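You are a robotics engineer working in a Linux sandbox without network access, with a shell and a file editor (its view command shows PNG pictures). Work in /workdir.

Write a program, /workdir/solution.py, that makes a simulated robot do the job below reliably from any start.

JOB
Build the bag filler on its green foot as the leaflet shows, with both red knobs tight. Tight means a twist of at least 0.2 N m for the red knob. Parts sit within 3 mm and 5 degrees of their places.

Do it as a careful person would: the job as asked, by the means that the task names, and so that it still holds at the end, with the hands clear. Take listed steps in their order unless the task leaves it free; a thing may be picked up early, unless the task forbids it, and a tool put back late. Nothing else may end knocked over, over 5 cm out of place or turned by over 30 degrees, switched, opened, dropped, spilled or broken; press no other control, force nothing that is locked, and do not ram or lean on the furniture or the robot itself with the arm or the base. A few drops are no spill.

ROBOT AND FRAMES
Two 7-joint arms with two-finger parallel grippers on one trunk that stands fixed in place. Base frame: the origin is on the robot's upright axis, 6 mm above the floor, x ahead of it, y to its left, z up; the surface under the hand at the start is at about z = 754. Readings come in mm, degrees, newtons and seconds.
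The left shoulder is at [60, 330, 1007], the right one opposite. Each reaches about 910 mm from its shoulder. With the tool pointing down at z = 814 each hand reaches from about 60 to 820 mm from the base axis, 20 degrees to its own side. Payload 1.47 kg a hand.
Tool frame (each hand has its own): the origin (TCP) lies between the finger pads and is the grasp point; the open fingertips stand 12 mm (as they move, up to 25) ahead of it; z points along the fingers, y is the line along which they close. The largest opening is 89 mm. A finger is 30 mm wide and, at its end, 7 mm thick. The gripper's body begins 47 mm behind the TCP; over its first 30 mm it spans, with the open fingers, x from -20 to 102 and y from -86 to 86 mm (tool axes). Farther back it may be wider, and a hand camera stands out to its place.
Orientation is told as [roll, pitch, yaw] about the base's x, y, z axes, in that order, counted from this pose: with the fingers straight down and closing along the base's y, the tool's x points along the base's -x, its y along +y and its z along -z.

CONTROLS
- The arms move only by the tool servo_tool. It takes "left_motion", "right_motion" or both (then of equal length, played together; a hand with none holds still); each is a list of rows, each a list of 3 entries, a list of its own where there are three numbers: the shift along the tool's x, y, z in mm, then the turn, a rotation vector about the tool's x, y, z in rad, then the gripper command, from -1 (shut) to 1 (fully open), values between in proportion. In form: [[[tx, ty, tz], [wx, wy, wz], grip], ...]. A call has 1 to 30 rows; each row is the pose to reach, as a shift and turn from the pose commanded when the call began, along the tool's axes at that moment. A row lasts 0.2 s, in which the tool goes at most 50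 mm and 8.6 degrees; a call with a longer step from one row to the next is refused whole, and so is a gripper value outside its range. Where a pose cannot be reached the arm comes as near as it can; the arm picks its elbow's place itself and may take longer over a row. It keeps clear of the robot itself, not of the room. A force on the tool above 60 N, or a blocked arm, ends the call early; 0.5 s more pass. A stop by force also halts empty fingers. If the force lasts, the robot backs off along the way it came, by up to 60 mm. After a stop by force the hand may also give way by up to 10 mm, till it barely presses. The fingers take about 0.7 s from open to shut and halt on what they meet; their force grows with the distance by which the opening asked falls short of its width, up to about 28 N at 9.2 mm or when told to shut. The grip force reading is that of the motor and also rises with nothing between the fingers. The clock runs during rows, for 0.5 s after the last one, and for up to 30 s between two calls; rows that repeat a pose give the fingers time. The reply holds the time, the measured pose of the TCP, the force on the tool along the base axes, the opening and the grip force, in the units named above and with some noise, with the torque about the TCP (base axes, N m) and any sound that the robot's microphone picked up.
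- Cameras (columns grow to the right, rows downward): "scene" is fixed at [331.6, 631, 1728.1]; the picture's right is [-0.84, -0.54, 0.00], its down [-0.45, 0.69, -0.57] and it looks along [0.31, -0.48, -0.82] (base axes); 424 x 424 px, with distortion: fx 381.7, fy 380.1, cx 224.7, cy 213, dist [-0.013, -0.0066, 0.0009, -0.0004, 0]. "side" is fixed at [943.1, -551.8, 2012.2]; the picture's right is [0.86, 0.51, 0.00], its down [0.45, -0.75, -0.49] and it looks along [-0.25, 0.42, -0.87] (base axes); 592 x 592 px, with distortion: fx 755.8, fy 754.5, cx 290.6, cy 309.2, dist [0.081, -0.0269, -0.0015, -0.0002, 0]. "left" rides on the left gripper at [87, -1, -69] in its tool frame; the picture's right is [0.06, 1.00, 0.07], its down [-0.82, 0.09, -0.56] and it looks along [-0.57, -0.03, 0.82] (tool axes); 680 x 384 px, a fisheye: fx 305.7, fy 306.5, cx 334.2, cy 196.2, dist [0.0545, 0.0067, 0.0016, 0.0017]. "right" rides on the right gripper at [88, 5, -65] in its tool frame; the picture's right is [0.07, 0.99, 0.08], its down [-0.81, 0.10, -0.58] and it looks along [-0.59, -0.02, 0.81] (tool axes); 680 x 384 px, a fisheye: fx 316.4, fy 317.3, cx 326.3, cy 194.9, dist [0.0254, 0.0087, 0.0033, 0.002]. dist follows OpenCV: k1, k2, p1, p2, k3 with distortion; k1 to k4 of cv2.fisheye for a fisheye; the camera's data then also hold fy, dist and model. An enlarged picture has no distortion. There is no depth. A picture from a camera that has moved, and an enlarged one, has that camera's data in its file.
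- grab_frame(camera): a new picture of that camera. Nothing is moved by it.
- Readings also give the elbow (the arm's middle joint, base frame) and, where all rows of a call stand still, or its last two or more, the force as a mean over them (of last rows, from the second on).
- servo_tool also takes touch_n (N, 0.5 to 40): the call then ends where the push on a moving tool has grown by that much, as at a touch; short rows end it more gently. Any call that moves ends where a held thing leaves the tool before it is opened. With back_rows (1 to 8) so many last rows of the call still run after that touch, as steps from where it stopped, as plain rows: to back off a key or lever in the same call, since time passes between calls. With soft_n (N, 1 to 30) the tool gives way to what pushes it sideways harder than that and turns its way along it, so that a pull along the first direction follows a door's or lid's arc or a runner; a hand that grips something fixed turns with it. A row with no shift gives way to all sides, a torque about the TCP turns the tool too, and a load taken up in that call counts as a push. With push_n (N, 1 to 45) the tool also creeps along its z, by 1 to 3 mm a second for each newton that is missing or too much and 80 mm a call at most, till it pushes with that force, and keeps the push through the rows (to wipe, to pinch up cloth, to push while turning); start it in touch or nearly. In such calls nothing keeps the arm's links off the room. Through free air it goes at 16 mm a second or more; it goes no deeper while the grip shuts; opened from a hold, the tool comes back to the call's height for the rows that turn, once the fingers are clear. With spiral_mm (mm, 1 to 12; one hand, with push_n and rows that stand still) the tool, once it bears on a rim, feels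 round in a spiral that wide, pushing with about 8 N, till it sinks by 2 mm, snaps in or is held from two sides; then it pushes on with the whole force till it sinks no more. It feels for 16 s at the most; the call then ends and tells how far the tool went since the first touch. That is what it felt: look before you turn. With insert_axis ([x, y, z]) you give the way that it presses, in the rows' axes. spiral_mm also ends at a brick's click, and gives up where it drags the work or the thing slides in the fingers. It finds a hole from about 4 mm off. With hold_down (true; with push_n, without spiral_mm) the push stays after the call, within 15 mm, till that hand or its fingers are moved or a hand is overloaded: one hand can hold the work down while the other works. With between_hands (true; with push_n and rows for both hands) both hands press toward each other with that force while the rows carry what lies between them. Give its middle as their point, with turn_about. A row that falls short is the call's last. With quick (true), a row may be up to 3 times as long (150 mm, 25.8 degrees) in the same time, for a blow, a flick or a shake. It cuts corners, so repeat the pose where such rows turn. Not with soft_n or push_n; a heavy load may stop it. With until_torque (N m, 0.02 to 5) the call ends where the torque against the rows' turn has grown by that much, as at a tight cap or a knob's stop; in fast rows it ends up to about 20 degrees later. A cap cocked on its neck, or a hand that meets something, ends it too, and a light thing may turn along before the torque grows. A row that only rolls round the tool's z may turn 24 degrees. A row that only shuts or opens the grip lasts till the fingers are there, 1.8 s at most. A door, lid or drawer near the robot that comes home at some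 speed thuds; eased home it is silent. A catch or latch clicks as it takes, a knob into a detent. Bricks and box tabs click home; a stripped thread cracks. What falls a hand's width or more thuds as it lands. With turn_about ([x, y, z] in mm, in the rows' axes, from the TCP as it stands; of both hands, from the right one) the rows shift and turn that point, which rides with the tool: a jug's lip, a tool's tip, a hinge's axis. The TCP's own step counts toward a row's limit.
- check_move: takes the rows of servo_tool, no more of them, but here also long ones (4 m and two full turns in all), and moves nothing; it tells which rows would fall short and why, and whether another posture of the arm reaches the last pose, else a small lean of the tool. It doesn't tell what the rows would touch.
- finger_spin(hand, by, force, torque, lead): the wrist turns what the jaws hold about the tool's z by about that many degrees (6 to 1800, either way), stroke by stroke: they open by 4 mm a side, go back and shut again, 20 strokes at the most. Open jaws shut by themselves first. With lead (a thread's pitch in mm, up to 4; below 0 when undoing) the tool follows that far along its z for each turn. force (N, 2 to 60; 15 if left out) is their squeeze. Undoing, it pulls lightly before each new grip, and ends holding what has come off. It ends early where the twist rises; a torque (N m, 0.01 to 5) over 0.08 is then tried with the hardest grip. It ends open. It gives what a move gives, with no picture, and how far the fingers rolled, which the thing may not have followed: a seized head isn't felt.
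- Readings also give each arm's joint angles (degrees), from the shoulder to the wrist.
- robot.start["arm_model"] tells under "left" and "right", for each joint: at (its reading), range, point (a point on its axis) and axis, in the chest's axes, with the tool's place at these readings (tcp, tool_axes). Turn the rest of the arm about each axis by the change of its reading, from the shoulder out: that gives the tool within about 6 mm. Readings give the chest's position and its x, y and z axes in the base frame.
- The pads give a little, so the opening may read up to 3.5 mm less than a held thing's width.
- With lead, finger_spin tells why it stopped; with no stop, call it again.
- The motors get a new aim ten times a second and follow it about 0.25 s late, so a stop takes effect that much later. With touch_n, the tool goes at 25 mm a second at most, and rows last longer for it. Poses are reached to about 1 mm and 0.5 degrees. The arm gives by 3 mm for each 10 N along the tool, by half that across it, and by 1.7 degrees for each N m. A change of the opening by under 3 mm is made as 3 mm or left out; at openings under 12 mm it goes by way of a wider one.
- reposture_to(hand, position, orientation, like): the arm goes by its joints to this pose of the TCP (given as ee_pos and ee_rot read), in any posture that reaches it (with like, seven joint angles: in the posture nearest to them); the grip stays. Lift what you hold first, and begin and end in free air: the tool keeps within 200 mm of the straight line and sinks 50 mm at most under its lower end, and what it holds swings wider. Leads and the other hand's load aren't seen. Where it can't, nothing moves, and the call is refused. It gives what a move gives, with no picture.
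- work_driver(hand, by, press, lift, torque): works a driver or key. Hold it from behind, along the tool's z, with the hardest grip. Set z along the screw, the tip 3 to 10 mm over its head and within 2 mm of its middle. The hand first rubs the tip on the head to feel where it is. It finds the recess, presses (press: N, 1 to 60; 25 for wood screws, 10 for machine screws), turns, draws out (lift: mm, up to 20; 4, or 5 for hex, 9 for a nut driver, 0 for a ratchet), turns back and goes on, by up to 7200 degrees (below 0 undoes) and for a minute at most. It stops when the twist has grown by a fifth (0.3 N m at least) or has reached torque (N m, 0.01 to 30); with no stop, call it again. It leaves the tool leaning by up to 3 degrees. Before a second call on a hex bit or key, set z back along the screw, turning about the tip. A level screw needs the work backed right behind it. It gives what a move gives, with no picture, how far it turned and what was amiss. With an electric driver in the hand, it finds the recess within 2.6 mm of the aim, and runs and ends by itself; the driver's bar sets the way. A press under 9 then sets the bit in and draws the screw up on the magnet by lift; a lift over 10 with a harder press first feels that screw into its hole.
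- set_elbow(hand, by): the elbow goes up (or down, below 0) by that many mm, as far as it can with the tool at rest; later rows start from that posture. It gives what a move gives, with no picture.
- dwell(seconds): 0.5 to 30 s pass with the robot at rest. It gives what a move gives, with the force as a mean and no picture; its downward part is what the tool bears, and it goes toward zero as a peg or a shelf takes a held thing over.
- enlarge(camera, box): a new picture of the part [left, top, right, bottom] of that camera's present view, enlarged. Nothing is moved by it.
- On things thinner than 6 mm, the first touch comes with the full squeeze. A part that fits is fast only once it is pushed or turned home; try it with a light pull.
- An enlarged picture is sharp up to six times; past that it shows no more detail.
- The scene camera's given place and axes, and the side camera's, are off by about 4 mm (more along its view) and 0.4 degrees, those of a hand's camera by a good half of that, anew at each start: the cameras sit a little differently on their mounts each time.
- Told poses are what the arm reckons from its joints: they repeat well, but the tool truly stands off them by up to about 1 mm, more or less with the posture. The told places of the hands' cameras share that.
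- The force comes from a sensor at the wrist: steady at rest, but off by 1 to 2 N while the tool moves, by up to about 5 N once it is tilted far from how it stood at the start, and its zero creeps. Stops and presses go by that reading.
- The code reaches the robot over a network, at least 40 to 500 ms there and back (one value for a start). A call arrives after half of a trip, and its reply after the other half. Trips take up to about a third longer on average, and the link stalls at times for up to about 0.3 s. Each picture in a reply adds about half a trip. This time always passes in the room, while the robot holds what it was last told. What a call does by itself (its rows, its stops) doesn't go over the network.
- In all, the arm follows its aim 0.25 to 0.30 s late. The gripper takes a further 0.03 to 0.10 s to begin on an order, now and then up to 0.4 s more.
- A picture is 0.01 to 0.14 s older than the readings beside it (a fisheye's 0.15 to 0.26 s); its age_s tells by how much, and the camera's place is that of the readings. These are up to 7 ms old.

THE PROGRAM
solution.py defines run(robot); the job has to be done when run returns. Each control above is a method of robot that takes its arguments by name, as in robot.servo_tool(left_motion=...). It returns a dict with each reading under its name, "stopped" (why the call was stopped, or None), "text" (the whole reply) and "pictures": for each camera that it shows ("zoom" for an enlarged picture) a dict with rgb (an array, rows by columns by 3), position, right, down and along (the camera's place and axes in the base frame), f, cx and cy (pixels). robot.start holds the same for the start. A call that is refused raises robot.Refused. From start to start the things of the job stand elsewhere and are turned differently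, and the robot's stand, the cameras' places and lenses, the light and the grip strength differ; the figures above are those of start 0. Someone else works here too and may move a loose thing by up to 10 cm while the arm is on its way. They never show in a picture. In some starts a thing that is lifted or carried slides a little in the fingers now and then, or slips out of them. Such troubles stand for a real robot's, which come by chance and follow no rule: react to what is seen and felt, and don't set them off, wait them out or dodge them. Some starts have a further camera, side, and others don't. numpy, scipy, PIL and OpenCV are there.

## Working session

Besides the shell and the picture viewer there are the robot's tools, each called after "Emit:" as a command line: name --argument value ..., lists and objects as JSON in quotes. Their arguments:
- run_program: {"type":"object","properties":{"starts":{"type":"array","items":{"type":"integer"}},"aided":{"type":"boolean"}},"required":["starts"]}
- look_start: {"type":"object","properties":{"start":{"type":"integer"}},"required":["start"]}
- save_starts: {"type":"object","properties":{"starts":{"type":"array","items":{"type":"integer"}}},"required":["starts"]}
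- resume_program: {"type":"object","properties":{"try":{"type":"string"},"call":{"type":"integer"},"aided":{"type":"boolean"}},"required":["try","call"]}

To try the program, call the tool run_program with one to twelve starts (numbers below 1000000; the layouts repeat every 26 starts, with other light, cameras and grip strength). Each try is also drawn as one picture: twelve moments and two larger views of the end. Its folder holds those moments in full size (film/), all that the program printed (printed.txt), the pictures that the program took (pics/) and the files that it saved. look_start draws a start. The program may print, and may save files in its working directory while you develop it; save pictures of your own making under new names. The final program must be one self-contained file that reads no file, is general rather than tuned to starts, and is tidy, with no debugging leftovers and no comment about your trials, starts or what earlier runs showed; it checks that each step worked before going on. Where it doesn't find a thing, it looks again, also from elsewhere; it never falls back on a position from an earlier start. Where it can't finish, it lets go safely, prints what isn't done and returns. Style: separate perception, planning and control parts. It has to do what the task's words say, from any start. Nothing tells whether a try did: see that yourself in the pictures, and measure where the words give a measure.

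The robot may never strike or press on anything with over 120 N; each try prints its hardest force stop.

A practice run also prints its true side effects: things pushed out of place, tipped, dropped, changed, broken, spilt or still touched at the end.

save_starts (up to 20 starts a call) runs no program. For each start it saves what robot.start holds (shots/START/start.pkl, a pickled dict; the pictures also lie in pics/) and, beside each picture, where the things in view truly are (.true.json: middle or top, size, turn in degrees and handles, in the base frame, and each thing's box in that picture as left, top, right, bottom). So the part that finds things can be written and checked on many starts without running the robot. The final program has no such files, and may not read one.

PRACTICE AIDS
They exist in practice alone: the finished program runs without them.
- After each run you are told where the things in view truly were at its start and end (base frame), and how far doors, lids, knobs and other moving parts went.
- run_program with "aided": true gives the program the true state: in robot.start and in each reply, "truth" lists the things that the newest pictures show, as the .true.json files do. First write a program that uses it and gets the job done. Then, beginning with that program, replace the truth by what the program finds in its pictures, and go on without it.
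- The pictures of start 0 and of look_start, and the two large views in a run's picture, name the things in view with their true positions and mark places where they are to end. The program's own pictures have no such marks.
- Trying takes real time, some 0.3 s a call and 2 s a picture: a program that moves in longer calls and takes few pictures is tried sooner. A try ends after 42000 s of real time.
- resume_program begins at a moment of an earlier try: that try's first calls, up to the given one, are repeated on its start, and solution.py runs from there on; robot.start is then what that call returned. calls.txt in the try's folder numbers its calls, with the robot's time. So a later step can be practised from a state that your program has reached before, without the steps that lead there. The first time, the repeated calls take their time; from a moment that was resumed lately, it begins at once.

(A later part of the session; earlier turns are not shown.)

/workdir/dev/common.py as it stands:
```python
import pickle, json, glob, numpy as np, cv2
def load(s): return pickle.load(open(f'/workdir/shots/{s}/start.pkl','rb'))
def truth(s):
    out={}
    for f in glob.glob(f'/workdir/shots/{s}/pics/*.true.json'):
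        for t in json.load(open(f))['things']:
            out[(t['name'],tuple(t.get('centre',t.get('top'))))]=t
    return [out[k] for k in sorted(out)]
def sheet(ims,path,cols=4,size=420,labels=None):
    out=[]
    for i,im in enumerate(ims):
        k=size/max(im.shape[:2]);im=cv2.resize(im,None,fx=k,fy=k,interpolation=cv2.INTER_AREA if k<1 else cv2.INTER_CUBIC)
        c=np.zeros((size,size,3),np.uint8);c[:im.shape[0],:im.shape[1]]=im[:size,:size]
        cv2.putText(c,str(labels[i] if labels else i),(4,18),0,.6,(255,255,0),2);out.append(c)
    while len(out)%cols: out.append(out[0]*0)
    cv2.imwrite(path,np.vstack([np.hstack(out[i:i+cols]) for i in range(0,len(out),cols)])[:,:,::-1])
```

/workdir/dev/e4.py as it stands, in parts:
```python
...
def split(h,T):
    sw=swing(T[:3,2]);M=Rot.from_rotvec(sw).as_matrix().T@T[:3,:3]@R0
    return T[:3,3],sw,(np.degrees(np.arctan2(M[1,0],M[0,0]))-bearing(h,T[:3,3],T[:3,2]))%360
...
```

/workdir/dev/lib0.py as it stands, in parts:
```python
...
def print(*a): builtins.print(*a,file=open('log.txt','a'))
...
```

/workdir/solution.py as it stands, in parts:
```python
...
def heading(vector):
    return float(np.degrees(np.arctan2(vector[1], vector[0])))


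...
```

```bash
cd /workdir && cat src/c_vision.py
```

```text
# =============================================================================================
# Perception: pictures, edge fits and searches
# =============================================================================================

EDGE_DIRECTIONS = 12
HALO = np.array([turn("z", angle)[:3, 0] for angle in range(0, 360, 15)])


def camera_pose(picture):
    axes = np.stack([picture["right"], picture["down"], picture["along"]], 1)
    return pose(picture["position"], Rotation.from_matrix(axes).as_matrix())


def white_of(rgb):
    """The colour that the white table has in a wide picture of it."""
    pixels = rgb[::4, ::4].reshape(-1, 3).astype(float)
    least = pixels.min(1)
    white = np.median(pixels[(least >= np.percentile(least, 45)) & (least <= np.percentile(least, 75))], 0)
    return white / white.mean()


class Camera:
    """A picture's lens at some pose, riding on a tool. gripper are the solids there that block its view."""

    def __init__(self, picture, camera, tool, gripper):
        self.picture, self.camera, self.tool, self.gripper = picture, camera, tool, gripper
        self.size = np.array(picture["rgb"].shape[1::-1])
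        self.focal = np.array([picture["f"], picture.get("fy", picture["f"])])
        self.middle = np.array([picture["cx"], picture["cy"]]) - 0.5
        self.fisheye = picture.get("model") == "fisheye"

    @property
    def eye(self):
        return self.camera[:3, 3]

    def moved(self, motion):
        """The same with the camera moved on the tool, by a motion in the tool's frame."""
        result = copy.copy(self)
        result.camera = self.tool @ motion @ inv(self.tool) @ self.camera
        return result

    def project(self, points):
        local = (np.asarray(points) - self.eye) @ self.camera[:3, :3]
        if not self.fisheye:
            return local[..., :2] / np.maximum(local[..., 2:], 1.0) * self.focal + self.middle
        angle = np.arctan2(norm(local[..., :2], axis=-1, keepdims=True), local[..., 2:])
        bent = angle * np.polyval([*self.picture["dist"][::-1], 1], np.minimum(angle, 1.4) ** 2)
        return unit(local[..., :2]) * bent * self.focal + self.middle

    def jacobian(self, points):
        """Pixels per mm: for each point, 3 directions in the room by 2 in the picture."""
        return (self.project(points[:, None] + 0.1 * np.eye(3)) - self.project(points)[:, None]) / 0.1

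    def inside(self, pixels, border=3):
        return ((pixels >= border) & (pixels < self.size - 1 - border)).all(-1)

    def shows(self, points, screens=()):
        visible = self.inside(self.project(points))
        for solids, where in [(self.gripper, self.tool), *screens]:
            back = inv(where)
            local, eye = carry(back, points), carry(back, self.eye)
            for solid in solids:
                visible &= ~solid.blocks(local, eye)
        return visible


class View(Camera):
    """A picture with its camera, for finding colours and edges. white is the picture's colour cast."""

    def __init__(self, picture, tool, gripper, white):
        super().__init__(picture, camera_pose(picture), tool, gripper)
        self.white = white

    def smoothed(self):
        return cv2.GaussianBlur(self.picture["rgb"].astype(np.float32), (0, 0), 0.6 if self.fisheye else 1.0)

    def hsv(self):
        return cv2.cvtColor((self.smoothed() / self.white).astype(np.float32), cv2.COLOR_RGB2HSV)

    def slopes(self):
        return [cv2.Sobel(self.smoothed(), -1, *order) / 8 for order in ((1, 0), (0, 1))]

    def faintest(self):
        """The least slope that stands out of the picture's grain."""
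        rgb, steepness = self.smoothed(), np.hypot(*[norm(slope, axis=-1) for slope in self.slopes])
        return max(0.7, 1.6 * float(np.median(steepness[rgb.max(-1) >= min(60, rgb.mean())])))

    def coloured(self, colour, pixels):
        hue, saturation, light = np.moveaxis(self.lookup(self.hsv, pixels), -1, 0)
        return (((hue - colour[0]) % 360 <= colour[1] - colour[0])
                & (saturation >= colour[2]) & (saturation <= colour[3]) & (light > 25))

    def tints(self, points):
        """Hue and saturation at some points, as the angles and sizes of complex numbers."""
        hue, saturation, _ = self.lookup(self.hsv, self.project(points)).T
        return saturation * np.exp(1j * np.radians(hue))

    def lookup(self, image, pixels):
        at = np.clip(np.rint(pixels).astype(int), 0, self.size - 1)
        return image[at[..., 1], at[..., 0]]

    def probe(self, pixels, normals, reach):
        """Offsets and slopes of the edges that cross each normal within reach."""
        steps = np.arange(-reach - 1, reach + 2)
        tangents = normals[:, ::-1] * (-1, 1)
        spots = pixels[:, None] + steps[:, None] * normals[:, None]
        slopes = np.zeros((2, *spots.shape[:2], 3))
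        for aside in (-1, 0, 1):
            at = (spots + aside * (1.0 if self.fisheye else 2.0) * tangents[:, None]).astype(np.float32)
            slopes += [cv2.remap(slope, at, None, cv2.INTER_LINEAR) / 3 for slope in self.slopes]
        across, along = [norm(np.einsum("dnsc,nd->nsc", slopes, way), axis=-1) for way in (normals, tangents)]
        before, here, after = across[:, :-2], across[:, 1:-1], across[:, 2:]
        peak = (here > before) & (here >= after) & (here > self.faintest) & (along[:, 1:-1] < 0.55 * here)
        offsets = steps[1:-1] + peak * (after - before) / np.maximum(2 * (2 * here - before - after), 1e-6)
        return offsets, peak * here

    def edge_distances(self):
        """For each direction of an edge's normal, each pixel's distance to the next such edge."""
        dx, dy = self.slopes
        edges = cv2.Canny(*[(16 * slope).astype(np.int16) for slope in self.slopes],
                          14 * self.faintest, 28 * self.faintest, L2gradient=True) > 0
        angle = np.degrees(np.arctan2(2 * (dx * dy).sum(-1), (dx * dx - dy * dy).sum(-1))) / 2
        kinds = [edges & (abs(wrapped(angle - 180 * k / EDGE_DIRECTIONS, 180)) < 19) for k in range(EDGE_DIRECTIONS)]
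        return np.stack([cv2.distanceTransform(np.uint8(~kind), cv2.DIST_L2, 3) for kind in kinds])


class Trace:
    """The edges of some bodies (shape, pose) as they should appear in a view."""

    def __init__(self, view, bodies, screens=(), clipped=True):
        outlines = [(shape.outline(carry(inv(where), view.eye)), where) for shape, where in bodies]
        points = np.vstack([carry(where, edges[:, :3]) for edges, where in outlines])
        tangents = np.vstack([edges[:, 3:] @ where[:3, :3].T for edges, where in outlines])
        self.whole = len(points)
        if clipped:
            mutual = [(shape.solids, where) for shape, where in bodies] if len(bodies) > 1 else []
            visible = view.shows(points, [*screens, *mutual])
            points, tangents = points[visible], tangents[visible]
        self.view, self.points, self.pixels = view, points, view.project(points)
        self.jacobian = view.jacobian(points)
        self.normals = unit(np.einsum("ni,nij->nj", tangents, self.jacobian))[:, ::-1] * (-1, 1)
        self.gradient = np.einsum("nij,nj->ni", self.jacobian, self.normals)
        self.scale = norm(self.gradient, axis=1)

    def rates(self, frame):
        """How far the samples move across their edges for shifts along a frame's axes and turns about them."""
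        lever = np.cross(self.points - frame[:3, 3], self.gradient)
        return np.hstack([self.gradient @ frame[:3, :3], lever @ frame[:3, :3]])

    def matches(self):
        """For each sample, how closely (0 to 1) an edge of the picture runs along it.

        From afar the camera's aim is less sure, so there the trace may shift a little as a whole.
        """
        if not len(self.points):
            return np.zeros(0)
        width = np.maximum(0.35 * self.scale, 0.9)[:, None]
        play = max(0.0, norm(self.points.mean(0) - self.view.eye) - 330) / 80 * self.scale.mean()
        shifts = np.array(list(itertools.product(np.r_[0, spaced(-play, play, width.mean())], repeat=2)))
        offsets, slopes = self.view.probe(self.pixels, self.normals, int(2.5 * width.max() + play) + 1)
        offsets = offsets - (shifts @ self.normals.T)[..., None]
        clear = slopes > self.view.faintest * (0.8 + 0.22 * width)
        return max((clear * np.exp(-0.5 * (offsets / width) ** 4)).max(2), key=np.sum)


def adjust(bodies, views, pivot, freedom, spread, screens=(), sway=(1e-3, 1e-3), cameras=None):
    """The motions of the bodies, and of each camera on its tool, that lay their edges on those in the views.

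    freedom tells how far the bodies are expected to be off, along (mm) and about (degrees) the axes
    of the pose pivot, and sway the same of a camera. cameras numbers each view's camera, if there
    are several. Edges are first sought about spread mm away, then ever closer.
    """
    cameras = cameras or [0] * len(views)
    motions = [np.eye(4)] * (max(cameras) + 2)
    leeway = np.array([freedom] + [np.repeat(sway, 3)] * (max(cameras) + 1)) * np.repeat([1, np.pi / 180], 3)
    stiffness, state = np.diag(1 / leeway.ravel() ** 2), np.zeros(leeway.size)
    for width in [*np.geomspace(spread, 0.25, 2 + int(3 * np.log(spread / 0.25))), 0.2]:
        probes, moved = [], [(shape, motions[0] @ where) for shape, where in bodies]
        for view, camera in zip(views, cameras):
            trace = Trace(view.moved(motions[camera + 1]), moved, screens)
            if len(trace.points) > 5:
                sigma = np.clip(width * trace.scale, 0.8, 30)[:, None]
                rows = np.zeros((len(sigma), *leeway.shape))
                rows[:, 0], rows[:, camera + 1] = trace.rates(pivot @ pose(state[:3])), -trace.rates(view.tool)
                edges = view.probe(trace.pixels, trace.normals, int(2.5 * sigma.max()) + 1)
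                probes.append((rows.reshape(len(sigma), -1), sigma, *edges))
        step = np.zeros(leeway.size)
        for _ in range(4):
            matrix, vector = stiffness.copy(), -stiffness @ state
            for rows, sigma, offsets, slopes in probes:
                weights = slopes / (slopes + 8) * np.exp(-0.5 * ((offsets - (rows @ step)[:, None]) / sigma) ** 2)
                total = weights.sum(1) + 1e-9
                trust = total / (total + 0.1) / (4 * sigma[:, 0] ** 2)
                matrix += rows.T @ (rows * trust[:, None])
                vector += rows.T @ (trust * (weights * offsets).sum(1) / total)
            step = np.linalg.solve(matrix, vector)
        state += step
        motions = [pose(part[:3], rotation_of(part[3:])) for part in state.reshape(-1, 6)]
        motions[0] = pivot @ motions[0] @ inv(pivot)
    return motions


def fit(shape, where, views, spread=3.0, freedom=(6, 6, 6, 5, 5, 10), screens=()):
    """The pose near a given one at which a shape agrees best with the views."""
    return adjust([(shape, where)], views, pose(carry(where, shape.centre)), freedom, spread, screens)[0] @ where


def colour_support(shape, where, view, screens):
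    """How well (0 to 1) a shape shows its colour in a view and stands out by it from what is round it."""
    spots = carry(where, shape.patches)
    spots = spots[view.shows(spots, screens)]
    share = (view.coloured(shape.colour, view.project(spots)).sum() + 1) / (len(spots) + 1)
    if len(spots) and shape.colour is not PALE:
        centre = carry(where, shape.centre)
        halo = carry(pose(centre) @ aligning(UP, centre - view.eye), 1.3 * shape.radius * HALO)
        share = min(share, 1 - (abs(view.tints(halo) - np.median(view.tints(spots))) < 0.12).mean())
    return min(1.0, 0.2 + 1.6 * share)


def support(shape, where, views, screens=()):
    """How well the views bear out a pose (0 to 1), and how many outlines' worth they show of it."""
    score = shown = 0.0
    for view in views:
        trace = Trace(view, [(shape, where)], screens)
        if len(trace.points) > 5:
            score += trace.matches().sum() / trace.whole * colour_support(shape, where, view, screens)
            shown += len(trace.points) / trace.whole
    return score / max(shown, 1e-6), shown


def mouth_slant(where, eye):
    """How squarely (-1 to 1) the open end of the cup at a pose faces an eye."""
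    return unit(carry(inv(where), eye) - UP * CUP_HEIGHT)[2]


def end_evidence(shape, where, views, screens=()):
    """How clearly a leg's stud, or the cup's inner rim, shows where a pose has it; below 0 if it is missed."""
    total = 0.0
    for view in views:
        trace = Trace(view, [(shape, where)], screens)
        local = carry(inv(where), trace.points)
        if shape is LEG:
            total += 0.3 * (trace.matches()[local[:, 2] > LEG_BODY + 0.5] - 0.25).sum()
        else:
            facing = max(0.0, mouth_slant(where, view.eye) - 0.25)
            total += facing * (trace.matches()[norm(local[:, :2], axis=1) < 25] - 0.4).sum()
    return total


def mount_error(view):
    """How a hand camera sits off its told place, from a view of its open fingers; None if unclear."""
    trace = Trace(view, [(FINGERS, view.tool)])
    aside = 0.7 * trace.scale[:, None] * trace.normals
    offsets = np.array(patches(spaced(-7, 7, 0.5), spaced(-7, 7, 0.5), spaced(-12, 12, 1))) @ view.camera[:3, :3].T
    pixels, light = view.project(trace.points + offsets[:, None]), np.log(view.hsv[..., 2] + 20)
    contrast = np.minimum(view.lookup(light, pixels + aside) - view.lookup(light, pixels - aside), 0.6).mean(1)
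    seen = pose(offsets[contrast.argmax()]) @ view.tool
    seen = adjust([(FINGERS, seen)], [view], view.camera, (2, 2, 4, 0.01, 0.01, 0.2), 0.6)[0] @ seen
    if Trace(view, [(FINGERS, seen)]).matches().mean() < 0.75:
        return None
    return inv(seen) @ view.tool


def guesses(shape, rest, view, table, area, count):
    """The likeliest poses of a shape at rest within an area (x0, y0, x1, y1), from one view."""
    step = float(np.clip(shape.radius / (20 if rest[0] == 0 else 16), 2.5, 6))
    period = shape.period if rest[0] in (0, 180) else 360
    yaws = spaced(0, period, min(15, np.degrees(2 * step / shape.radius)))[:-1] if period else [0]
    if shape is LEG and rest[0] == 0:
        yaws = yaws[::2]
    borders = [spaced(area[i], area[i + 2], 24 * step) for i in (0, 1)]
    halves = [(border[1] - border[0]) / 2 for border in borders]
    grid = np.array(list(itertools.product(*[np.arange(-half, half, step) for half in halves])))
    distances, found = view.edge_distances, []
    for x, y in itertools.product(*[border[:-1] + half for border, half in zip(borders, halves)]):
        centres = view.project(np.c_[grid + (x, y), np.full(len(grid), table + rest[1])])
        shifts = grid[view.inside(centres)]
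        if not view.coloured(shape.colour, centres[view.inside(centres)]).any():
            continue
        for yaw in yaws:
            where = shape.resting(x, y, table, rest, yaw)
            spots = carry(where, shape.patches)
            pixels = view.project(spots)[:, None] + shifts @ view.jacobian(spots)[:, :2]
            likely = shifts[view.coloured(shape.colour, pixels).mean(0) >= 0.4]
            trace = len(likely) and Trace(view, [(shape, where)], clipped=False)
            if not trace or not trace.whole:
                continue
            some = np.linspace(0, len(trace.points) - 1, 64).astype(int)
            pixels = trace.pixels[some, None] + likely @ trace.jacobian[some, :2]
            at = np.clip(np.rint(pixels).astype(int), 0, view.size - 1)
            angles = np.arctan2(trace.normals[some, 1], trace.normals[some, 0])
            kinds = np.rint(angles / np.pi * EDGE_DIRECTIONS).astype(int)[:, None]
            reach = 1.3 + 1.1 * step * trace.scale[some, None]
            along, across = [np.maximum(1 - distances[k % EDGE_DIRECTIONS, at[..., 1], at[..., 0]] / reach, 0).mean(0)
                             for k in (kinds, kinds + EDGE_DIRECTIONS // 2)]
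            scores = along - 0.4 * across
            found.append((scores.max(), shift(*likely[scores.argmax()], 0) @ where))
    chosen = []
    for score, where in sorted(found, key=lambda entry: -entry[0]):
        if score < 0.15 or len(chosen) == count:
            break
        if not any(alike(shape, where, other, 4 * step, 25) for other in chosen):
            chosen.append(where)
    return chosen


def misfit(shape, a, b):
    """Distance and angle between two poses of a shape, leaving out turns that don't show."""
    relative = inv(a) @ b
    tilt = angle_between(UP, relative[:3, 2])
    spin = heading((aligning(relative[:3, 2], UP) @ relative)[:3, 0])
    spin = wrapped(spin, shape.period) if shape.period else 0.0
    return float(norm(carry(relative, shape.centre) - shape.centre)), float(np.hypot(tilt, spin))


def levelled(shape, where):
    """The pose set exactly upright about the shape's centre."""
    return turned_about(carry(where, shape.centre), aligning(where[:3, 2], UP)) @ where


def alike(shape, a, b, distance, angle):
    off, turned = misfit(shape, a, b)
    return off <= distance and turned <= angle


def rating(shape, where, views, screens=()):
    """The support of a pose, lessened where little of the shape shows."""
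    score, shown = support(shape, where, views, screens)
    return score * min(1.0, 0.5 + shown)


def search(shape, rest, views, table, area, screens=(), witnesses=()):
    """Poses of a shape at rest that the views suggest, as (rating, pose); witnesses are further views."""
    found, everything = [], [*views, *witnesses]
    for view in views:
        for where in guesses(shape, rest, view, table, area, 4):
            where = fit(shape, where, [view], 3.0, screens=screens)
            if support(shape, where, [view], screens)[0] >= 0.4:
                where = fit(shape, where, everything, 4.0, screens=screens)
                found.append((rating(shape, where, everything, screens), where))
    return found


def front_edge(views, spot):
    """The table's edge before a spot on it, as a pose whose x points inward: the longest step in brightness."""
    best = (0.0, pose(spot) @ shift(-200, 0, 0))
    depths, lengths = np.arange(-550.0, -180, 3), np.arange(-500.0, 501, 20)
    grid = np.array(patches(depths, lengths, (0,))).reshape(len(depths), -1, 3)
    for yaw in range(-40, 41):
        points = carry(pose(spot) @ turn("z", yaw), grid)
        steps = []
        for view in views:
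            light = np.log(view.lookup(view.hsv[..., 2], view.project(points)) + 20)
            shown = view.shows(points.reshape(-1, 3)).reshape(light.shape)
            near, far = light[5:-3] - light[3:-5], light[8:] - light[:-8]
            step = np.minimum(abs(near), abs(far)) * (near * far > 0)
            steps.append(((np.minimum(step, 0.1) - 0.03) * (shown[8:] & shown[:-8])).sum(1))
        total = np.sum(steps, 0)
        if total.max() > best[0]:
            best = (total.max(), pose(spot) @ turn("z", yaw) @ shift(depths[4 + total.argmax()], 0, 0))
    return best[1]
```

```bash
cd /workdir && cat dev/build.sh; ls dev; cat dev/probe.py 2>/dev/null | head -120; cat dev/lg; head -5 runs/028_start5207/calls.txt
```

```text
#!/bin/bash
# assemble src/ into dev/sol.py; "probe" also writes solution.py with the logging probe, "final" without it
cd /workdir; cat src/[a-z]_*.py > dev/sol.py
if [ "$1" = probe ]; then cat dev/sol.py dev/probe.py > solution.py; [ -n "$2" ] && echo "$2" >> solution.py; fi
if [ "$1" = final ]; then cp dev/sol.py solution.py; fi
true
ba.py
build.sh
bundle.py
common.py
data.py
e1.py
e2.py
e3.py
e4.py
ed.py
fing0.py
fing1.py
fing2.py
h1.py
h2.py
k1.py
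k2.py
k3.py
k4.py
k5.py
l1.py
l2.py
l3.py
l4.py
lg
lib0.py
mc.py
meas0.py
meas1.py
p1.py
p2.py
par13.pkl
probe.py
reg.py
reg_sol.pkl
reg_sol_old.pkl
rep.py
s2.py
scene_a.jpg
scene_b.jpg
show.py
sol.py
sol_old.py
sv.py
t1.py
t2.py
t3.py
v0.py
v1.py
v2.py
v3.py
v4.py
v5.py
w1.py
w2.py
w3.py
w4.py
w5.py
w6.py
w7.py
w8.py
w9.py
x1.py
z.jpg
z2.jpg


# ---- development probe ----
import pickle as _pickle, traceback as _tb, time as _time
np.set_printoptions(suppress=True,precision=1,linewidth=200)
_run=run;_DROPS={};_END=False
_S=dict(t=0,pic=-1,truth=None,call=0,rec=[],pics={})
_NAMES={'foot':('green filler foot',18.5),'leg':('square leg',70.75),'cup':('white bag cup',49.5),'plate':('green bridge plate',5),'hopper':('orange hopper',48.5),'knob':('red knob',10.5),'leg block':('leg block',10),'hopper board':('hopper board',23)}
def _log(*a):
    with open('log.txt','a') as f: print(f"{_S['t']:.0f}s #{_S['call']}",*a,file=f)
def _err(thing,views=None):
    if thing.shape.name not in _NAMES: return ''
    n,cz=_NAMES[thing.shape.name];c=carry(thing.pose,[0,0,cz]);T=[t for t in _S['truth'] or [] if t['name']==n]
    s=f'{thing.shape.name}@{c} tilt {angle_between(UP,thing.pose[:3,2]):.1f}'
    if T: t=min(T,key=lambda t:norm(c-t['centre']));s+=f" err {c-t['centre']} ({t['tilt']})"
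    return s
class _Robot:
    def __init__(s,r): s.r=r;s.start=r.start;s.Refused=r.Refused
    def __getattr__(s,name):
        def f(**k):
            _S['call']+=1
            try: r=getattr(s.r,name)(**k)
            except Exception as e: _log('  !!',name,repr(e)[:300]);raise
            _S['t']=r.get('t',_S['t'])
            if r.get('pictures'):
                _S['pic']+=1;p=list(r['pictures'].values())[0];p['id']=_S['pic'];_S['truth']=r.get('truth');_S['pics'][p['id']]=dict({a:b for a,b in p.items() if a!='rgb'},truth=[t for t in r.get('truth') or [] if t['name'] in [v[0] for v in _NAMES.values()]])
            elif 'left_ee_pos' in r:
                h=k.get('hand') or ('left' if 'left_motion' in k else 'right');rows=k.get(h+'_motion',[])
                ex={a:b for a,b in r.items() if a not in('text','truth','pictures','chest position','chest axes','t') and not a.startswith(('left_','right_','stopped')) and 'allow a turn' not in a}
                _log('    .',name[:6],h[0],len(rows),{a:b for a,b in k.items() if 'motion' not in a} or '',r[h+'_ee_pos'],r[h+'_ee_rot'],'F',r[h+'_contact_force'],r[h+'_wrist_torque'],'w',r[h+'_gripper_width'],'J',np.array(r[h+'_joint angles'][4:]).round(),(r['stopped'] or '')[:150],ex or '')
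            return r
        return f
def _wrap(cls,name,snap=False):
    g=getattr(cls,name)
    def f(self,*a,**k):
        t0=_time.process_time()
        if snap:
            def enc(x):
                if isinstance(x,Thing): return ('thing',self.things.index(x))
                if isinstance(x,View): return ('view',x.picture['id'],x.camera,x.white,x.opening,x.tool)
                if isinstance(x,list) and x and isinstance(x[0],View): return ('list',[enc(v) for v in x])
                if isinstance(x,Step): return ('step',STEPS.index(x))
                if isinstance(x,Grasp): return ('grasp',tuple(x))
                return ('raw',None if callable(x) else x)
            e=dict(f=name,t=_S['t'],table=self.table,edge=self.edge,spots=self.bare_spots,things=[(t.shape.name,t.pose,t.tight) for t in self.things],a=[enc(x) for x in a],k=k);_S['rec'].append(e);n=len(_S['rec'])-1
        else: _log('>',name,*[x.side if isinstance(x,Hand) else x.shape.name if isinstance(x,(Thing,Step)) else f'cost {x.cost:.1f} lean {angle_between(-UP,x.grasp.tool[:3,2]):.0f} at {x.grasp.tool[:3,3]} open {x.grasp.opening} relay {x.stopover is not None}' if isinstance(x,Transfer) else '' for x in a])
        th=None if not snap else a[0] if isinstance(a[0],Thing) else self.foot if name in('refit_built','refit_foot') else self.part_at(a[0]) if name=='refit_mounted' else None
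        before=th and th.pose
        r=g(self,*a,**k)
        if snap:
            e['after']=[(t.shape.name,t.pose,t.tight) for t in self.things]
            _log(f'  ={name}[{n}] pic{_S["pic"]}',None if r is None else f'{rating(FOOT,self.foot.pose,r[1],self.screens(self.foot)):.2f} cam {r[0][:3,3]} {10*np.degrees(vector_of(r[0]))}' if name=='refit_foot' else round(float(r),2),f'{_time.process_time()-t0:.0f}s',*([_err(th),'moved %.1f %.1f'%misfit(th.shape,before,th.pose)] if th else ['\n        '+_err(t) for t in self.things]))
        elif name in('lower','twist'): _log('  %s %.2f'%(name,r))
        return r
    setattr(cls,name,f)
def run(robot):
    for n in('refit','refit_held','refit_built','refit_foot','survey','pin_down','refit_mounted'): _wrap(Scene,n,True)
    for n in('survey','inspect','locate','tow_foot','pick','lower','lay_down','aim','insert','start_thread','tighten','twist'): _wrap(Builder,n)
    v=Hand.view
    def view(self,*a): r=v(self,*a);r.opening=self.opening;r.white=self.white;_S['pics'][r.picture['id']]['view']=('view',r.picture['id'],r.camera,r.white,r.opening,self.tool);return r
    Hand.view=view
    tr=Builder.travel;rng=np.random.default_rng(int(abs(robot.start['left_ee_pos'][0]*10)+robot.start['pictures']['scene']['rgb'].sum()%9973));left=dict(_DROPS)
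    def travel(self,hand,goal,**kw):
        if hand.load and left.get(hand.load.shape.name,0)>0 and gap(hand.tool,goal)[0]>60:
            left[hand.load.shape.name]-=1;way=self.planner.way(hand,goal);k=len(way)-int(rng.integers(0,3)) if _END else int(rng.integers(1,len(way)-1));way=way[:k]+[way[k-1]]*3 if _END else way;_log('DROP',hand.load.shape.name,k,len(way));self.station=None
            hand.play(way[:k]);hand.asked=hand.grasp.width+10;hand.play(way[k:k+3]);hand.asked=0;hand.rest(4)
        return tr(self,hand,goal,**kw)
    Builder.travel=travel
    i=Trouble.__init__
    def init(self,m): _log('TROUBLE',m);i(self,m)
    Trouble.__init__=init
    try: _run(_Robot(robot))
    except Exception: print(_tb.format_exc()[-600:]);_log(_tb.format_exc())
    _log('END');_pickle.dump((_S['rec'],_S['pics']),open('rec.pkl','wb'))
#!/bin/bash
# lg RUN [from [to]] : steps; with V=1 also the motions
awk -v a=${2:-0} -v b=${3:-99999} '{if($2~/^#/){n=substr($2,2)+0}; if(n>=a&&n<=b)print}' /workdir/runs/$1*/log.txt | ( [ -n "$V" ] && cat || grep -v '    \. ' ) | grep -v '^ *$' | sed -e 's/  */ /g' -e 's/\[ /[/g' -e 's/servo_ //' -e "s/'//g" -e 's/, / /g' | cut -c1-${W:-170}
1 0.1 s grab_frame
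2 0.2 s grab_frame
3 5.8 s servo_tool
4 8.2 s servo_tool
5 8.3 s grab_frame
```

```bash
cd /workdir && awk 'NR>=100 && NR<=175' runs/028_start5207/calls.txt | awk '{printf "%s:%s:%s ", $1,$2,substr($4,1,5)}'; echo; ls runs/028_start5207/pics | head -8; ls runs/028_start5207/film; cat dev/rep.py; echo ------; cat dev/s2.py; echo -----; cat dev/p2.py; echo -----; cat dev/t3.py; echo ----; cat dev/ed.py
```

```text
100:217.3:servo 101:217.3:enlar 102:217.4:enlar 103:237.3:servo 104:238.9:servo 105:244.5:servo 106:244.6:enlar 107:249.3:servo 108:251.3:servo 109:251.4:enlar 110:255.0:servo 111:260.6:servo 112:260.7:enlar 113:263.1:servo 114:264.3:servo 115:265.3:servo 116:266.7:servo 117:273.3:servo 118:275.9:servo 119:277.1:servo 120:278.8:servo 121:280.2:servo 122:283.3:servo 123:283.4:enlar 124:288.1:servo 125:290.1:servo 126:290.2:enlar 127:294.0:servo 128:294.1:enlar 129:298.8:servo 130:299.8:servo 131:299.9:enlar 132:301.8:servo 133:304.1:servo 134:304.1:enlar 135:307.9:servo 136:309.1:servo 137:310.1:servo 138:311.5:servo 139:314.7:servo 140:314.8:enlar 141:319.0:servo 142:319.1:enlar 143:320.9:servo 144:322.1:servo 145:323.1:servo 146:328.7:servo 147:328.7:enlar 148:329.9:servo 149:331.1:servo 150:333.3:servo 151:334.8:servo 152:337.6:servo 153:337.6:enlar 154:342.6:servo 155:344.6:servo 156:344.7:enlar 157:348.3:servo 158:348.3:enlar 159:353.1:servo 160:354.1:servo 161:354.1:enlar 162:356.1:servo 163:358.3:servo 164:358.4:enlar 165:362.1:servo 166:363.3:servo 167:364.6:servo 168:366.0:servo 169:369.2:servo 170:369.3:enlar 171:373.3:servo 172:376.6:servo 173:381.9:servo 174:383.3:servo 175:387.9:servo 
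000_left.json
000_left.png
000_right.json
000_right.png
000_scene.json
000_scene.png
000_side.json
000_side.png
00_0s.png
01_66s.png
02_147s.png
03_251s.png
04_353s.png
05_562s.png
06_784s.png
07_1233s.png
08_1449s.png
09_1709s.png
10_2142s.png
11_2429s.png
from data import *
SH={s.name:s for s in (FOOT,LEG,CUP,PLATE,KNOB,HOPPER,BLOCK,BOARD,FITTINGS,LEAFLET)}
CZ={v[0]:(k,v[1]) for k,v in NAMES.items()}
class Run:
    def __init__(s,name):
        s.d=glob.glob('/workdir/runs/'+name+'*')[0] if '_' not in name else '/workdir/runs/'+name
        s.rec,s.meta=pickle.load(open(s.d+'/rec.pkl','rb'))
        s.files=sorted([f for f in glob.glob(s.d+'/pics/*.png') if not os.path.basename(f).startswith('000_')],key=lambda f:int(os.path.basename(f).split('_')[0]))
    def pic(s,i): return dict(s.meta[i],rgb=cv2.imread(s.files[i])[:,:,::-1].copy())
    def view(s,e):
        if isinstance(e,int): e=s.meta[e]['view']
        v=View(s.pic(e[1]),e[5],gripper_boxes(e[4]-2.5),e[3]);v.camera=e[2];v.id=e[1];v.tool=e[5];v.opening=e[4];return v
    def state(s,n):
        e=s.rec[n];sc=Scene();sc.table,sc.edge,sc.bare_spots=e['table'],e['edge'],e['spots']
        for nm,p,t in e['things']: th=Thing(SH[nm],p);th.tight=t;sc.things.append(th)
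        def dec(x): return sc.things[x[1]] if x[0]=='thing' else s.view(x) if x[0]=='view' else [dec(v) for v in x[1]] if x[0]=='list' else STEPS[x[1]] if x[0]=='step' else Grasp(*x[1]) if x[0]=='grasp' else x[1]
        return sc,[dec(x) for x in e['a']],e
    def truth(s,i,shape,near):
        n,cz=CZ[shape];T=[t for t in s.meta[i]['truth'] if t['name']==n]
        return min(T,key=lambda t:norm(carry(near,[0,0,cz])-t['centre'])) if T else None
    def err(s,i,shape,p):
        t=s.truth(i,shape,p);return carry(p,[0,0,CZ[shape][1]])-t['centre'] if t else None
    def survey_args(s,n):
        sc,a,e=s.state(n);last=max(v.id for v in a[0]);zs=[]
        for i in range(last+1,len(s.meta)):
            w=s.meta[i].get('view')
            if not w or s.meta[i].get('model')=='fisheye' or abs(w[5][2,3]-ALOFT)>4: break
            zs.append(i)
        s.used=[]
        @functools.lru_cache(maxsize=None)
        def enl(area):
            c=np.r_[np.add(area[:2],area[2:])/2,sc.table+60]
            def off(i):
                m=s.meta[i];l=carry(inv(m['view'][2]),c);return angle_between(l,[(340-m['cx'])/m['f'],(340-m['cy'])/m['f'],1])
            i=min(zs[::2],key=lambda i:off(i)+off(i+1));s.used.append(i);return [s.view(i),s.view(i+1)]
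        return sc,a[0],enl
------
from rep import *
import sol
R=Run(sys.argv[1]);ims=[]
for n in map(int,sys.argv[3:]):
    sc,V,enl=R.survey_args(n);shape=SH[sys.argv[2]];old=sol.search;F=[]
    def s(sh,rest,views,*a,**k):
        r=old(sh,rest,views,*a,**k)
        if sh is shape: F.extend((x,p,views) for x,p in r)
        return r
    sol.search=s;sc.survey(V,enl);sol.search=old;out=[]
    for x,p,v in sorted(F,key=lambda e:-e[0]):
        if not any(norm(carry(p,shape.centre)-carry(q,shape.centre))<12 for _,q,_ in out) and sc._plausible(Thing(shape,p)) or any(t.pose is p for t in sc.things): out.append((x,p,v))
    print(n,[('%.2f'%x,carry(p,shape.centre).round().astype(int).tolist(),round(angle_between(UP,p[:3,2]))) for x,p,_ in out[:7]])
    ims+=[overlay(v[0],[(shape,p)],sc.screens(*sc.all(shape))) for x,p,v in out[:4]]
sheet(ims,'z.jpg',4,440,list(range(len(ims))))
-----
from rep import *
import types
for a in sys.argv[1:]:
    d,n,side=a.split(':');R=Run(d);sc,a,e=R.state(int(n));sc.pin_down(*a);th=a[0]
    P=Planner(sc);st=sc.open_steps()[0];p=P.transfer(th,st,[side]);tool=a[1][-1].tool
    print(d,n,th.centre,angle_between(UP,th.pose[:3,2]),p and (p.cost,p.stopover is not None))
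    if not p: continue
    h=types.SimpleNamespace(side=side,tool=tool,stance=stance_of(side,tool),opening=p.grasp.opening,load=None)
    goal=backed(p.tool,p.grasp.approach);w=P.way(h,goal);print(' way',w and len(w),h.stance,stance_of(side,goal),slack(side,goal))
    room=P.room();hull=hand_hull(round(h.opening))
    for nm,T in(('start',tool),('goal',goal)): print(' ',nm,[(round(g.min()),(sc.things+[sc.foot])[g.argmin()].shape.name) for g in [room.gaps(hull,tool_at(side,above(side,stance_of(side,T),T[2,3]+z)),30) for z in (0,20,40,80,120,200)]])
-----
from data import *
from multiprocessing import Pool
def true_scene(tr):
    S=Scene();S.table=[t for t in tr if 'foot' in t['name']][0]['foot_top_z'][0]
    for t in tr:
        if t['name'] in NAMES:
            sh,cz=NAMES[t['name']]
            if any(norm(carry(o.pose,[0,0,cz])-t['centre'])<8 for o in S.all(sh)): continue
            T=pose(t['centre'])@turn('z',t['yaw'])@turn('y',t['tilt'] if t['tilt']>20 else 0)@shift(0,0,-cz);S.things.append(Thing(sh,T))
            if sh is BOARD: S.things.append(Thing(FITTINGS,T))
    S.edge=pose(S.foot.pose[:3,3]-[335,0,0]);S.bare_spots=[s for s in np.array(patches(range(380,700,30),range(-450,451,30),(S.table,))) if carry(inv(S.edge),s)[0]>90]
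    return S
def job(s):
    S=true_scene(truth(s));P=Planner(S);t0=time.time();out=f'{s}:'
    if S.missing(): return out+' missing '+str([m.name for m in S.missing()])
    for _ in range(3):
        w=P.tow()
        if not w: break
        S.foot.pose=w.tools[-1]@inv(w.tools[0])@S.foot.pose;out+=f' tow {w.side[0]}{5*len(w.tools)}/{w.cost:.0f}'
    out+=f' foot {S.foot.centre[:2].round()} {wrapped(heading(S.foot.pose[:3,0]),180):.0f}'
    for st in STEPS:
        for _ in range(3):
            pl=[(P.transfer(t,st),t) for t in S.loose(st.shape)];p,t=min(pl,key=lambda e:e[0].cost if e[0] else 1e9)
            if not p: out+=f' {st.shape.name} NONE';t.pose=S.target(st);break
            out+=f' | {st.shape.name} {p.side[0]} {angle_between(-UP,p.grasp.tool[:3,2]):.0f} c{p.cost:.0f}'+('' if p.stopover is None else ' RELAY')
            t.pose=S.target(st) if p.stopover is None else p.stopover
            if p.stopover is None: break
    return out+f' {time.time()-t0:.0f}s'
if __name__=='__main__':
    for o in Pool(2).imap(job,range(26)): print(o,flush=True)
----
def sub(f,*pairs):
    p='/workdir/'+(f if '/' in f else [x for x in __import__('glob').glob('src/'+f+'_*.py',root_dir='/workdir')][0]);s=open(p).read()
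    for a,b in zip(pairs[::2],pairs[1::2]):
        if isinstance(a,tuple):
            assert s.count(a[0])==1,(a[0],s.count(a[0]));i=s.index(a[0]);j=s.index(a[1],i+1) if a[1] else len(s);s=s[:i]+b+s[j:]
        else:
            assert s.count(a)==1,(a,s.count(a));s=s.replace(a,b)
    open(p,'w').write(s)
```

```bash
cd /workdir && cat src/b_shapes.py | sed -n 1,189p; sed -n 1,40p src/a_geometry.py
```

```text
# =============================================================================================
# Shapes of the parts, of their holders and of the gripper
# =============================================================================================

SLAB_TOP, RING_TOP, SOCKET_TOP = 12.0, 19.0, 37.0
SOCKET_X = 80.0
LEG_BODY, LEG_LENGTH = 124.0, 141.5
PLATE_THICKNESS = 10.0
CUP_HEIGHT, SPOUT_LENGTH = 99.0, 35.0
THREAD_PITCH = 1.25
TRAILING_LENGTH = 133.0  # drawn by a socket, the foot follows like a trailer with its axle this far behind
FULL_OPENING = 89.0

# Least and most hue (degrees), least and most saturation, in a picture with a white table.
GREEN, RED, ORANGE = (75, 195, 0.12, 1), (-40, 18, 0.35, 1), (3, 48, 0.6, 1)
WOOD, PALE = (5, 55, 0.2, 0.85), (-60, 300, 0, 0.3)


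class Shape:
    """A rigid thing: its solids, its sharp edges, its colour and the ways in which it rests.

    patches are points that show its colour from all sides; period is the turn about z after
    which it is the same (0 if round); rests are (tilt, height of its centre over the table),
    the usual one first; twins are motions after which it looks much the same.
    """

    def __init__(self, name, solids, edges, colour=PALE, patches=(), centre=0.0, period=360, rests=(), twins=()):
        self.name, self.solids, self.edges, self.twins = name, solids, np.vstack(edges), twins
        self.colour, self.patches = colour, np.array(patches, float).reshape(-1, 3)
        self.centre, self.period, self.rests = UP * centre, period, rests
        self.radius = max(norm(self.edges[:, :3] - self.centre, axis=1))
        self.skin = np.vstack([solid.skin(9) for solid in solids])

    def distance(self, points):
        return np.min([solid.distance(points) for solid in self.solids], 0)

    def blocks(self, points, eye):
        return np.any([solid.blocks(points, eye) for solid in self.solids], 0)

    def outline(self, eye):
        """The edge samples that show from the eye, both in the shape's own frame."""
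        flanks = [solid.flanks(eye, 3.0) for solid in self.solids if isinstance(solid, Cone)]
        edges = np.vstack([self.edges] + flanks)
        across = norm(np.cross(edges[:, 3:], unit(eye - edges[:, :3])), axis=1)
        thinned = (np.arange(len(edges)) * 0.618) % 1 < 1.5 * across - 0.1
        return edges[thinned & ~self.blocks(edges[:, :3], eye)]

    def resting(self, x, y, table, rest, yaw):
        tilt, height = rest
        return shift(x, y, table + height) @ turn("z", yaw) @ turn("y", tilt) @ pose(-self.centre)


def patches(xs, ys, zs):
    return list(itertools.product(xs, ys, zs))


def flipped(z):
    return turned_about(UP * z, turn("y", 180))


def slides():
    return [turn("z", way) @ shift(length, 0, 0) @ turn("z", -way)
            for way in range(0, 360, 90) for length in (10, 20, 30)]


def foot_shape():
    solids = [Box((-104.6, -54.6, 0), (104.6, 54.6, 11.2)), Cone(32, 0, 32, RING_TOP)]
    edges = [rectangle(104.6, 54.6, z, step=8) for z in (1.2, 11.2)]
    edges += [circle(radius, RING_TOP) for radius in (28.3, 32.0)]
    for x in (-SOCKET_X, SOCKET_X):
        solids.append(Box((x - 15.9, -15.9, 0), (x + 15.9, 15.9, 35.5)))
        edges += [rectangle(half, half, z, x, 3) for half, z in
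                  ((15.85, SOCKET_TOP), (10.65, SOCKET_TOP), (9.25, 35.5))]
        edges.append(uprights(15.85, 15.85, SLAB_TOP, SOCKET_TOP, x))
    return Shape("foot", solids, edges, GREEN, patches((-90, -45, 0, 45, 90), (-42, 42), (10,)),
                 centre=12, period=180, rests=[(0, 12)])


def leg_shape():
    solids = [Box((-9, -9, 0), (9, 9, LEG_BODY)), Cone(3.85, LEG_BODY, 3.85, LEG_LENGTH - 1.5)]
    edges = [rectangle(8.85, 8.85, z, step=2.5) for z in (0.1, LEG_BODY)]
    edges += [uprights(8.85, 8.85, 0, LEG_BODY, step=5), circle(2.6, LEG_LENGTH)]
    return Shape("leg", solids, edges, PALE, patches((0,), (0,), (70, 85, 100, 110, 120)),
                 centre=70, period=90, rests=[(0, 75), (90, 11), (78, 24), (102, 22), (0, 90)],
                 twins=[turn("z", 30), turn("z", 60), flipped(LEG_LENGTH / 2)])


def cup_shape():
    edges = [circle(25.9, 0.2), circle(25.9, CUP_HEIGHT), circle(23.9, CUP_HEIGHT)]
    return Shape("cup", [Cone(25.95, 0, 25.95, CUP_HEIGHT)], edges, PALE, patches((-12, 12), (-12, 12), (50, 85)),
                 centre=CUP_HEIGHT / 2, period=0, rests=[(0, 54), (90, 27), (180, 52)])


def plate_shape():
    edges = [rectangle(95, 25.95, z, step=6) for z in (0, PLATE_THICKNESS)]
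    edges += [circle(18, PLATE_THICKNESS, step=3)]
    edges += [circle(4.65, PLATE_THICKNESS, x, 1.6) for x in (-SOCKET_X, SOCKET_X)]
    return Shape("plate", [Box((-95, -26, 0), (95, 26, PLATE_THICKNESS))], edges, GREEN,
                 patches((-84, -60, -35, 35, 60, 84), (-15, 15), (9,)),
                 centre=5, period=180, rests=[(0, 21), (0, 6), (15, 30), (-15, 30)])


def knob_shape():
    angles = np.linspace(0, 2 * np.pi, 60, endpoint=False)

    def lobes(at, z):
        radius = 15.35 + 0.7 * np.cos(10 * at)
        return np.stack([radius * np.cos(at), radius * np.sin(at), z + 0 * at], 1)

    edges = [np.hstack([lobes(angles, z), unit(lobes(angles + 0.1, z) - lobes(angles - 0.1, z))])
             for z in (8.9, 19.1)]
    solids = [Cone(9, 0, 9, 8.9), Cone(15, 8.9, 15, 19.1)]
    return Shape("knob", solids, edges + [circle(9, 0)], RED, patches((-7, 0, 7), (-7, 0, 7), (15,)),
                 centre=12, period=36, rests=[(0, 30), (0, 12), (54, 14), (90, 15), (180, 9)],
                 twins=[turn("z", 12), turn("z", 24)])


def hopper_shape():
    solids = [Cone(16.5, 0, 16.5, SPOUT_LENGTH), Cone(24, SPOUT_LENGTH, 24, 38),
              Cone(19, 38, 44.9, 77), Cone(44.9, 77, 44.9, 97)]
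    edges = [circle(44.9, 97), circle(42.85, 97), circle(16.5, 0), circle(24, SPOUT_LENGTH), circle(24, 38)]
    return Shape("hopper", solids, edges, ORANGE, patches((-23, 0, 23), (-23, 0, 23), (84,)),
                 centre=60, period=0, rests=[(0, 68), (70, 36), (180, 39), (35, 60)])


def block_shape():
    edges = [rectangle(64.7, 49.7, z, step=6) for z in (0.5, 19.7)]
    return Shape("leg block", [Box((-64.7, -49.7, 0), (64.7, 49.7, 19.7))], edges, WOOD,
                 patches((-55, -18, 18, 55), (-40, 0, 40), (18,)),
                 centre=10, period=180, rests=[(0, 10)], twins=slides())


def board_shape():
    edges = [rectangle(99.7, 99.7, z, step=8) for z in (0.5, 7.7)]
    return Shape("hopper board", [Box((-99.7, -99.7, 0), (99.7, 99.7, 7.7))], edges, WOOD,
                 patches((-85, -30, 30, 85), (-85, -30, 30, 85), (7,)),
                 centre=4, period=90, rests=[(0, 4)], twins=slides())


def fittings_shape():
    """The hopper's stand and the plate's rails, in the frame of the board that bears them."""
    solids = [Box((-48 - a, 45 - b, 8), (-48 + a, 45 + b, 46)) for a, b in ((27.5, 11), (21, 21), (11, 27.5))]
    solids += [Box((x - 5, -98, 8), (x + 5, -42, 18)) for x in (-50, 50)]
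    edges = [circle(radius, 46, -48) + (0, 45, 0, 0, 0, 0) for radius in (19, 27.5)]
    edges += [rectangle(5, 28, 18, x) + (0, -70, 0, 0, 0, 0) for x in (-50, 50)]
    return Shape("board's fittings", solids, edges, WOOD)


def leaflet_shape():
    """The leaflet on its stand, known by its last panel, which shows the filler from above. x runs down the page."""
    edges = [rectangle(24, 46, 0), circle(19, 0), rectangle(65.5, 51, 0, step=8)]
    return Shape("leaflet", [Box((-237, -361, -60), (65, 59, 0))], edges, GREEN,
                 patches((-17, 17), (-38, -25, 25, 38), (0,)), rests=[(62, 59)])


def fingers_shape():
    """The outline of the wide open fingers in the tool frame, with the fingers on its one side."""
    ends = np.array([((15, 51.89, -3), (15, 51.89, 9)), ((15, 51.5, 10.56), (15, 47, 10.56)),
                     ((11, 44.7, 11.37), (-11, 44.7, 11.37)), ((-15.4, 44.7, 5), (-15.4, 44.7, -22))])
    edges = [line(a, b, norm(b - a) / 10) for a, b in [*ends, *ends[:, ::-1] * (1, -1, 1)]]
    return Shape("fingers", [Box((-20, -86, -77), (20, 86, -47))], edges)


FOOT, LEG, CUP, PLATE = foot_shape(), leg_shape(), cup_shape(), plate_shape()
KNOB, HOPPER, FINGERS = knob_shape(), hopper_shape(), fingers_shape()
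BLOCK, BOARD, FITTINGS, LEAFLET = block_shape(), board_shape(), fittings_shape(), leaflet_shape()
OTHER_END = {CUP: flipped(CUP_HEIGHT / 2), LEG: flipped(LEG_BODY / 2)}
BLOCK_HOLES = patches((-35, 35), (-25, 25), (6,))  # two of these, by which way round the block lies


def fingertip(opening):
    """How far the fingertips stand ahead of the TCP; the fingers swing on links."""
    return float(np.sqrt(55.0 ** 2 - (opening / 2 - 9) ** 2) - 29.7)


def gripper_boxes(opening):
    """The room that the gripper takes, in the tool frame: fingers first, then links and body."""
    tip, inner = fingertip(opening), opening / 2
    boxes = []
    for width, thickness, front, back in ((15, 7.5, 0, 44), (16.5, 14, 20, 52)):
        boxes += [Box((-width, side * inner, tip - back), (width, side * (inner + thickness), tip - front))
                  for side in (-1, 1)]
    span = max(inner + 42, 68)
    for outer, front in ((inner + 30, 46), (span, 62)):
        boxes += [Box((-17, side * inner, -60), (17, side * outer, tip - front)) for side in (-1, 1)]
    return boxes + [Box((-20, -span, -100), (20, span, -47)), Box((-30, -55, -110), (30, 55, -70)),
                    Box((-52, -55, -180), (40, 55, -92))]


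"""Builds the bag filler on its green foot: two legs, bag cup, bridge plate, two knobs, hopper.

Perception fits edge models of the parts to the camera pictures, planning chooses grasps and
ways that the arms reach without touching anything, and control carries them out and checks
each step. Lengths are in mm, angles in degrees; a pose is a 4 x 4 matrix in the base frame.
"""
import copy
import functools
import itertools
from collections import Counter, namedtuple

import cv2
import numpy as np
from numpy.linalg import inv, norm
from scipy.spatial.transform import Rotation

# =============================================================================================
# Geometry
# =============================================================================================

UP = np.array([0.0, 0.0, 1.0])


def unit(v):
    return v / np.maximum(norm(v, axis=-1, keepdims=True), 1e-9)


def pose(position=(0, 0, 0), rotation=np.eye(3)):
    result = np.eye(4)
    result[:3, :3] = rotation
    result[:3, 3] = position
    return result


def shift(x, y, z):
    return pose((x, y, z))


def raised(where, height):
    return shift(0, 0, height) @ where
```

```bash
cd /workdir && cp solution.py dev/final_v1.py && cat dev/data.py | head -40; cat dev/show.py; cd dev && python - <<'E'
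import glob,pickle,numpy as np
from rep import *
seen={}
for f in sorted(glob.glob('/workdir/runs/*/rec.pkl')):
    try: rec,_=pickle.load(open(f,'rb'))
    except Exception as e: continue
    E=[e['edge'] for e in rec if e.get('edge') is not None]
    if E:
        s=int(f.split('start')[1].split('/')[0]);E=E[0]
        n=E[:2,0];d=n@E[:2,3]
        seen.setdefault(s%26,[]).append((round(d/n[0]),round(heading(n))))
for k in sorted(seen): print(k,seen[k][-3:])
E
ls /workdir/runs/028_start5207/pics | sed -n '100,150p' | tr '\n' ' '
```

```text
import os; os.environ['OMP_NUM_THREADS']=os.environ['OPENBLAS_NUM_THREADS']='1'
from common import *
exec("from %s import *"%os.environ.get("SOL","sol"))
import time,sys
cv2.setNumThreads(1)
np.set_printoptions(suppress=True,precision=2,linewidth=170)
RUNS=sorted(glob.glob('/workdir/runs/007_*')+glob.glob('/workdir/runs/008_*'))
NAMES={'green filler foot':(FOOT,18.5),'square leg':(LEG,70.75),'white bag cup':(CUP,49.5),'green bridge plate':(PLATE,5),'orange hopper':(HOPPER,48.5),'red knob':(KNOB,10.5),'leg block':(BLOCK,10),'hopper board':(BOARD,23)}
def loadrun(r):
    P=pickle.load(open(r+'/pics.pkl','rb'));tr={}
    for p in P:
        for t in p['truth'] or []:
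            if not any(k[0]==t['name'] and norm(np.array(k[1])-t['centre'])<8 for k in tr): tr[t['name'],tuple(t['centre'])]=t
    W={p['cam']:white_of(p['rgb']) for p in P if p.get('tag')=='survey'}
    return P,list(tr.values()),W
def mkview(p,W,mount=None,screen=True):
    C=camera_pose(p)
    if mount is not None: C=C@mount[p['cam']]
    return View(p,C,W[p['cam']],[(gripper_boxes(p.get('w',0)),p['tool'])] if screen and 'tool' in p else [])
def overlay(view,bodies,screens=(),im=None):
    im=view.picture['rgb'].copy() if im is None else im
    for b in bodies:
        t=Trace(view,[b],screens)
        for u,m in zip(t.pixels,t.matches()): cv2.circle(im,tuple(int(x) for x in np.round(u*8)),4 if view.fisheye else 11,(0,255,255) if m>.5 else (255,0,255),-1,cv2.LINE_AA,3)
    return im
from rep import *
R=Run(sys.argv[1]);ids=[int(x) for x in sys.argv[3:]]
sheet([R.pic(i)['rgb'] for i in ids],'z.jpg',min(len(ids),1800//int(sys.argv[2])),int(sys.argv[2]),ids)
0 [(332, -6), (332, -6), (336, -6)]
1 [(346, -5), (343, -5)]
2 [(283, -11), (288, -10)]
3 [(332, 9), (333, 8)]
4 [(344, 12)]
5 [(237, 1), (237, 1), (237, 1)]
6 [(432, 11), (433, 11), (432, 11)]
7 [(266, -1), (264, -1), (267, -1)]
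8 [(337, 5)]
9 [(256, 8), (250, 7), (251, 7)]
10 [(288, -12), (289, -12), (289, -12)]
11 [(355, -13), (360, -13), (355, -13)]
12 [(211, 0), (211, 0), (293, -11)]
13 [(235, 0), (238, 0), (235, 0)]
14 [(257, -3)]
15 [(318, 15), (315, 15), (315, 15)]
16 [(266, -8), (267, -8)]
17 [(326, -3)]
18 [(345, -9)]
19 [(275, 6), (274, 6)]
20 [(362, 14), (359, 14), (359, 14)]
21 [(380, 1)]
22 [(387, 10)]
23 [(325, -3), (326, -3)]
24 [(359, 13), (360, 13), (359, 13)]
25 [(359, -5), (358, -5), (358, -5)]
089_zoom.png 092_zoom.json 092_zoom.png 093_zoom.json 093_zoom.png 097_zoom.json 097_zoom.png 098_zoom.json 098_zoom.png 1000_zoom.json 1000_zoom.png 1001_zoom.json 1001_zoom.png 1002_zoom.json 1002_zoom.png 1003_zoom.json 1003_zoom.png 1005_zoom.json 1005_zoom.png 1009_zoom.json 1009_zoom.png 1011_zoom.json 1011_zoom.png 101_zoom.json 101_zoom.png 102_zoom.json 102_zoom.png 106_zoom.json 106_zoom.png 107_zoom.json 107_zoom.png 110_zoom.json 110_zoom.png 111_zoom.json 111_zoom.png 115_zoom.json 115_zoom.png 116_zoom.json 116_zoom.png 119_zoom.json 119_zoom.png 120_zoom.json 120_zoom.png 125_zoom.json 125_zoom.png 129_zoom.json 129_zoom.png 132_zoom.json 132_zoom.png 145_zoom.json 145_zoom.png 
```

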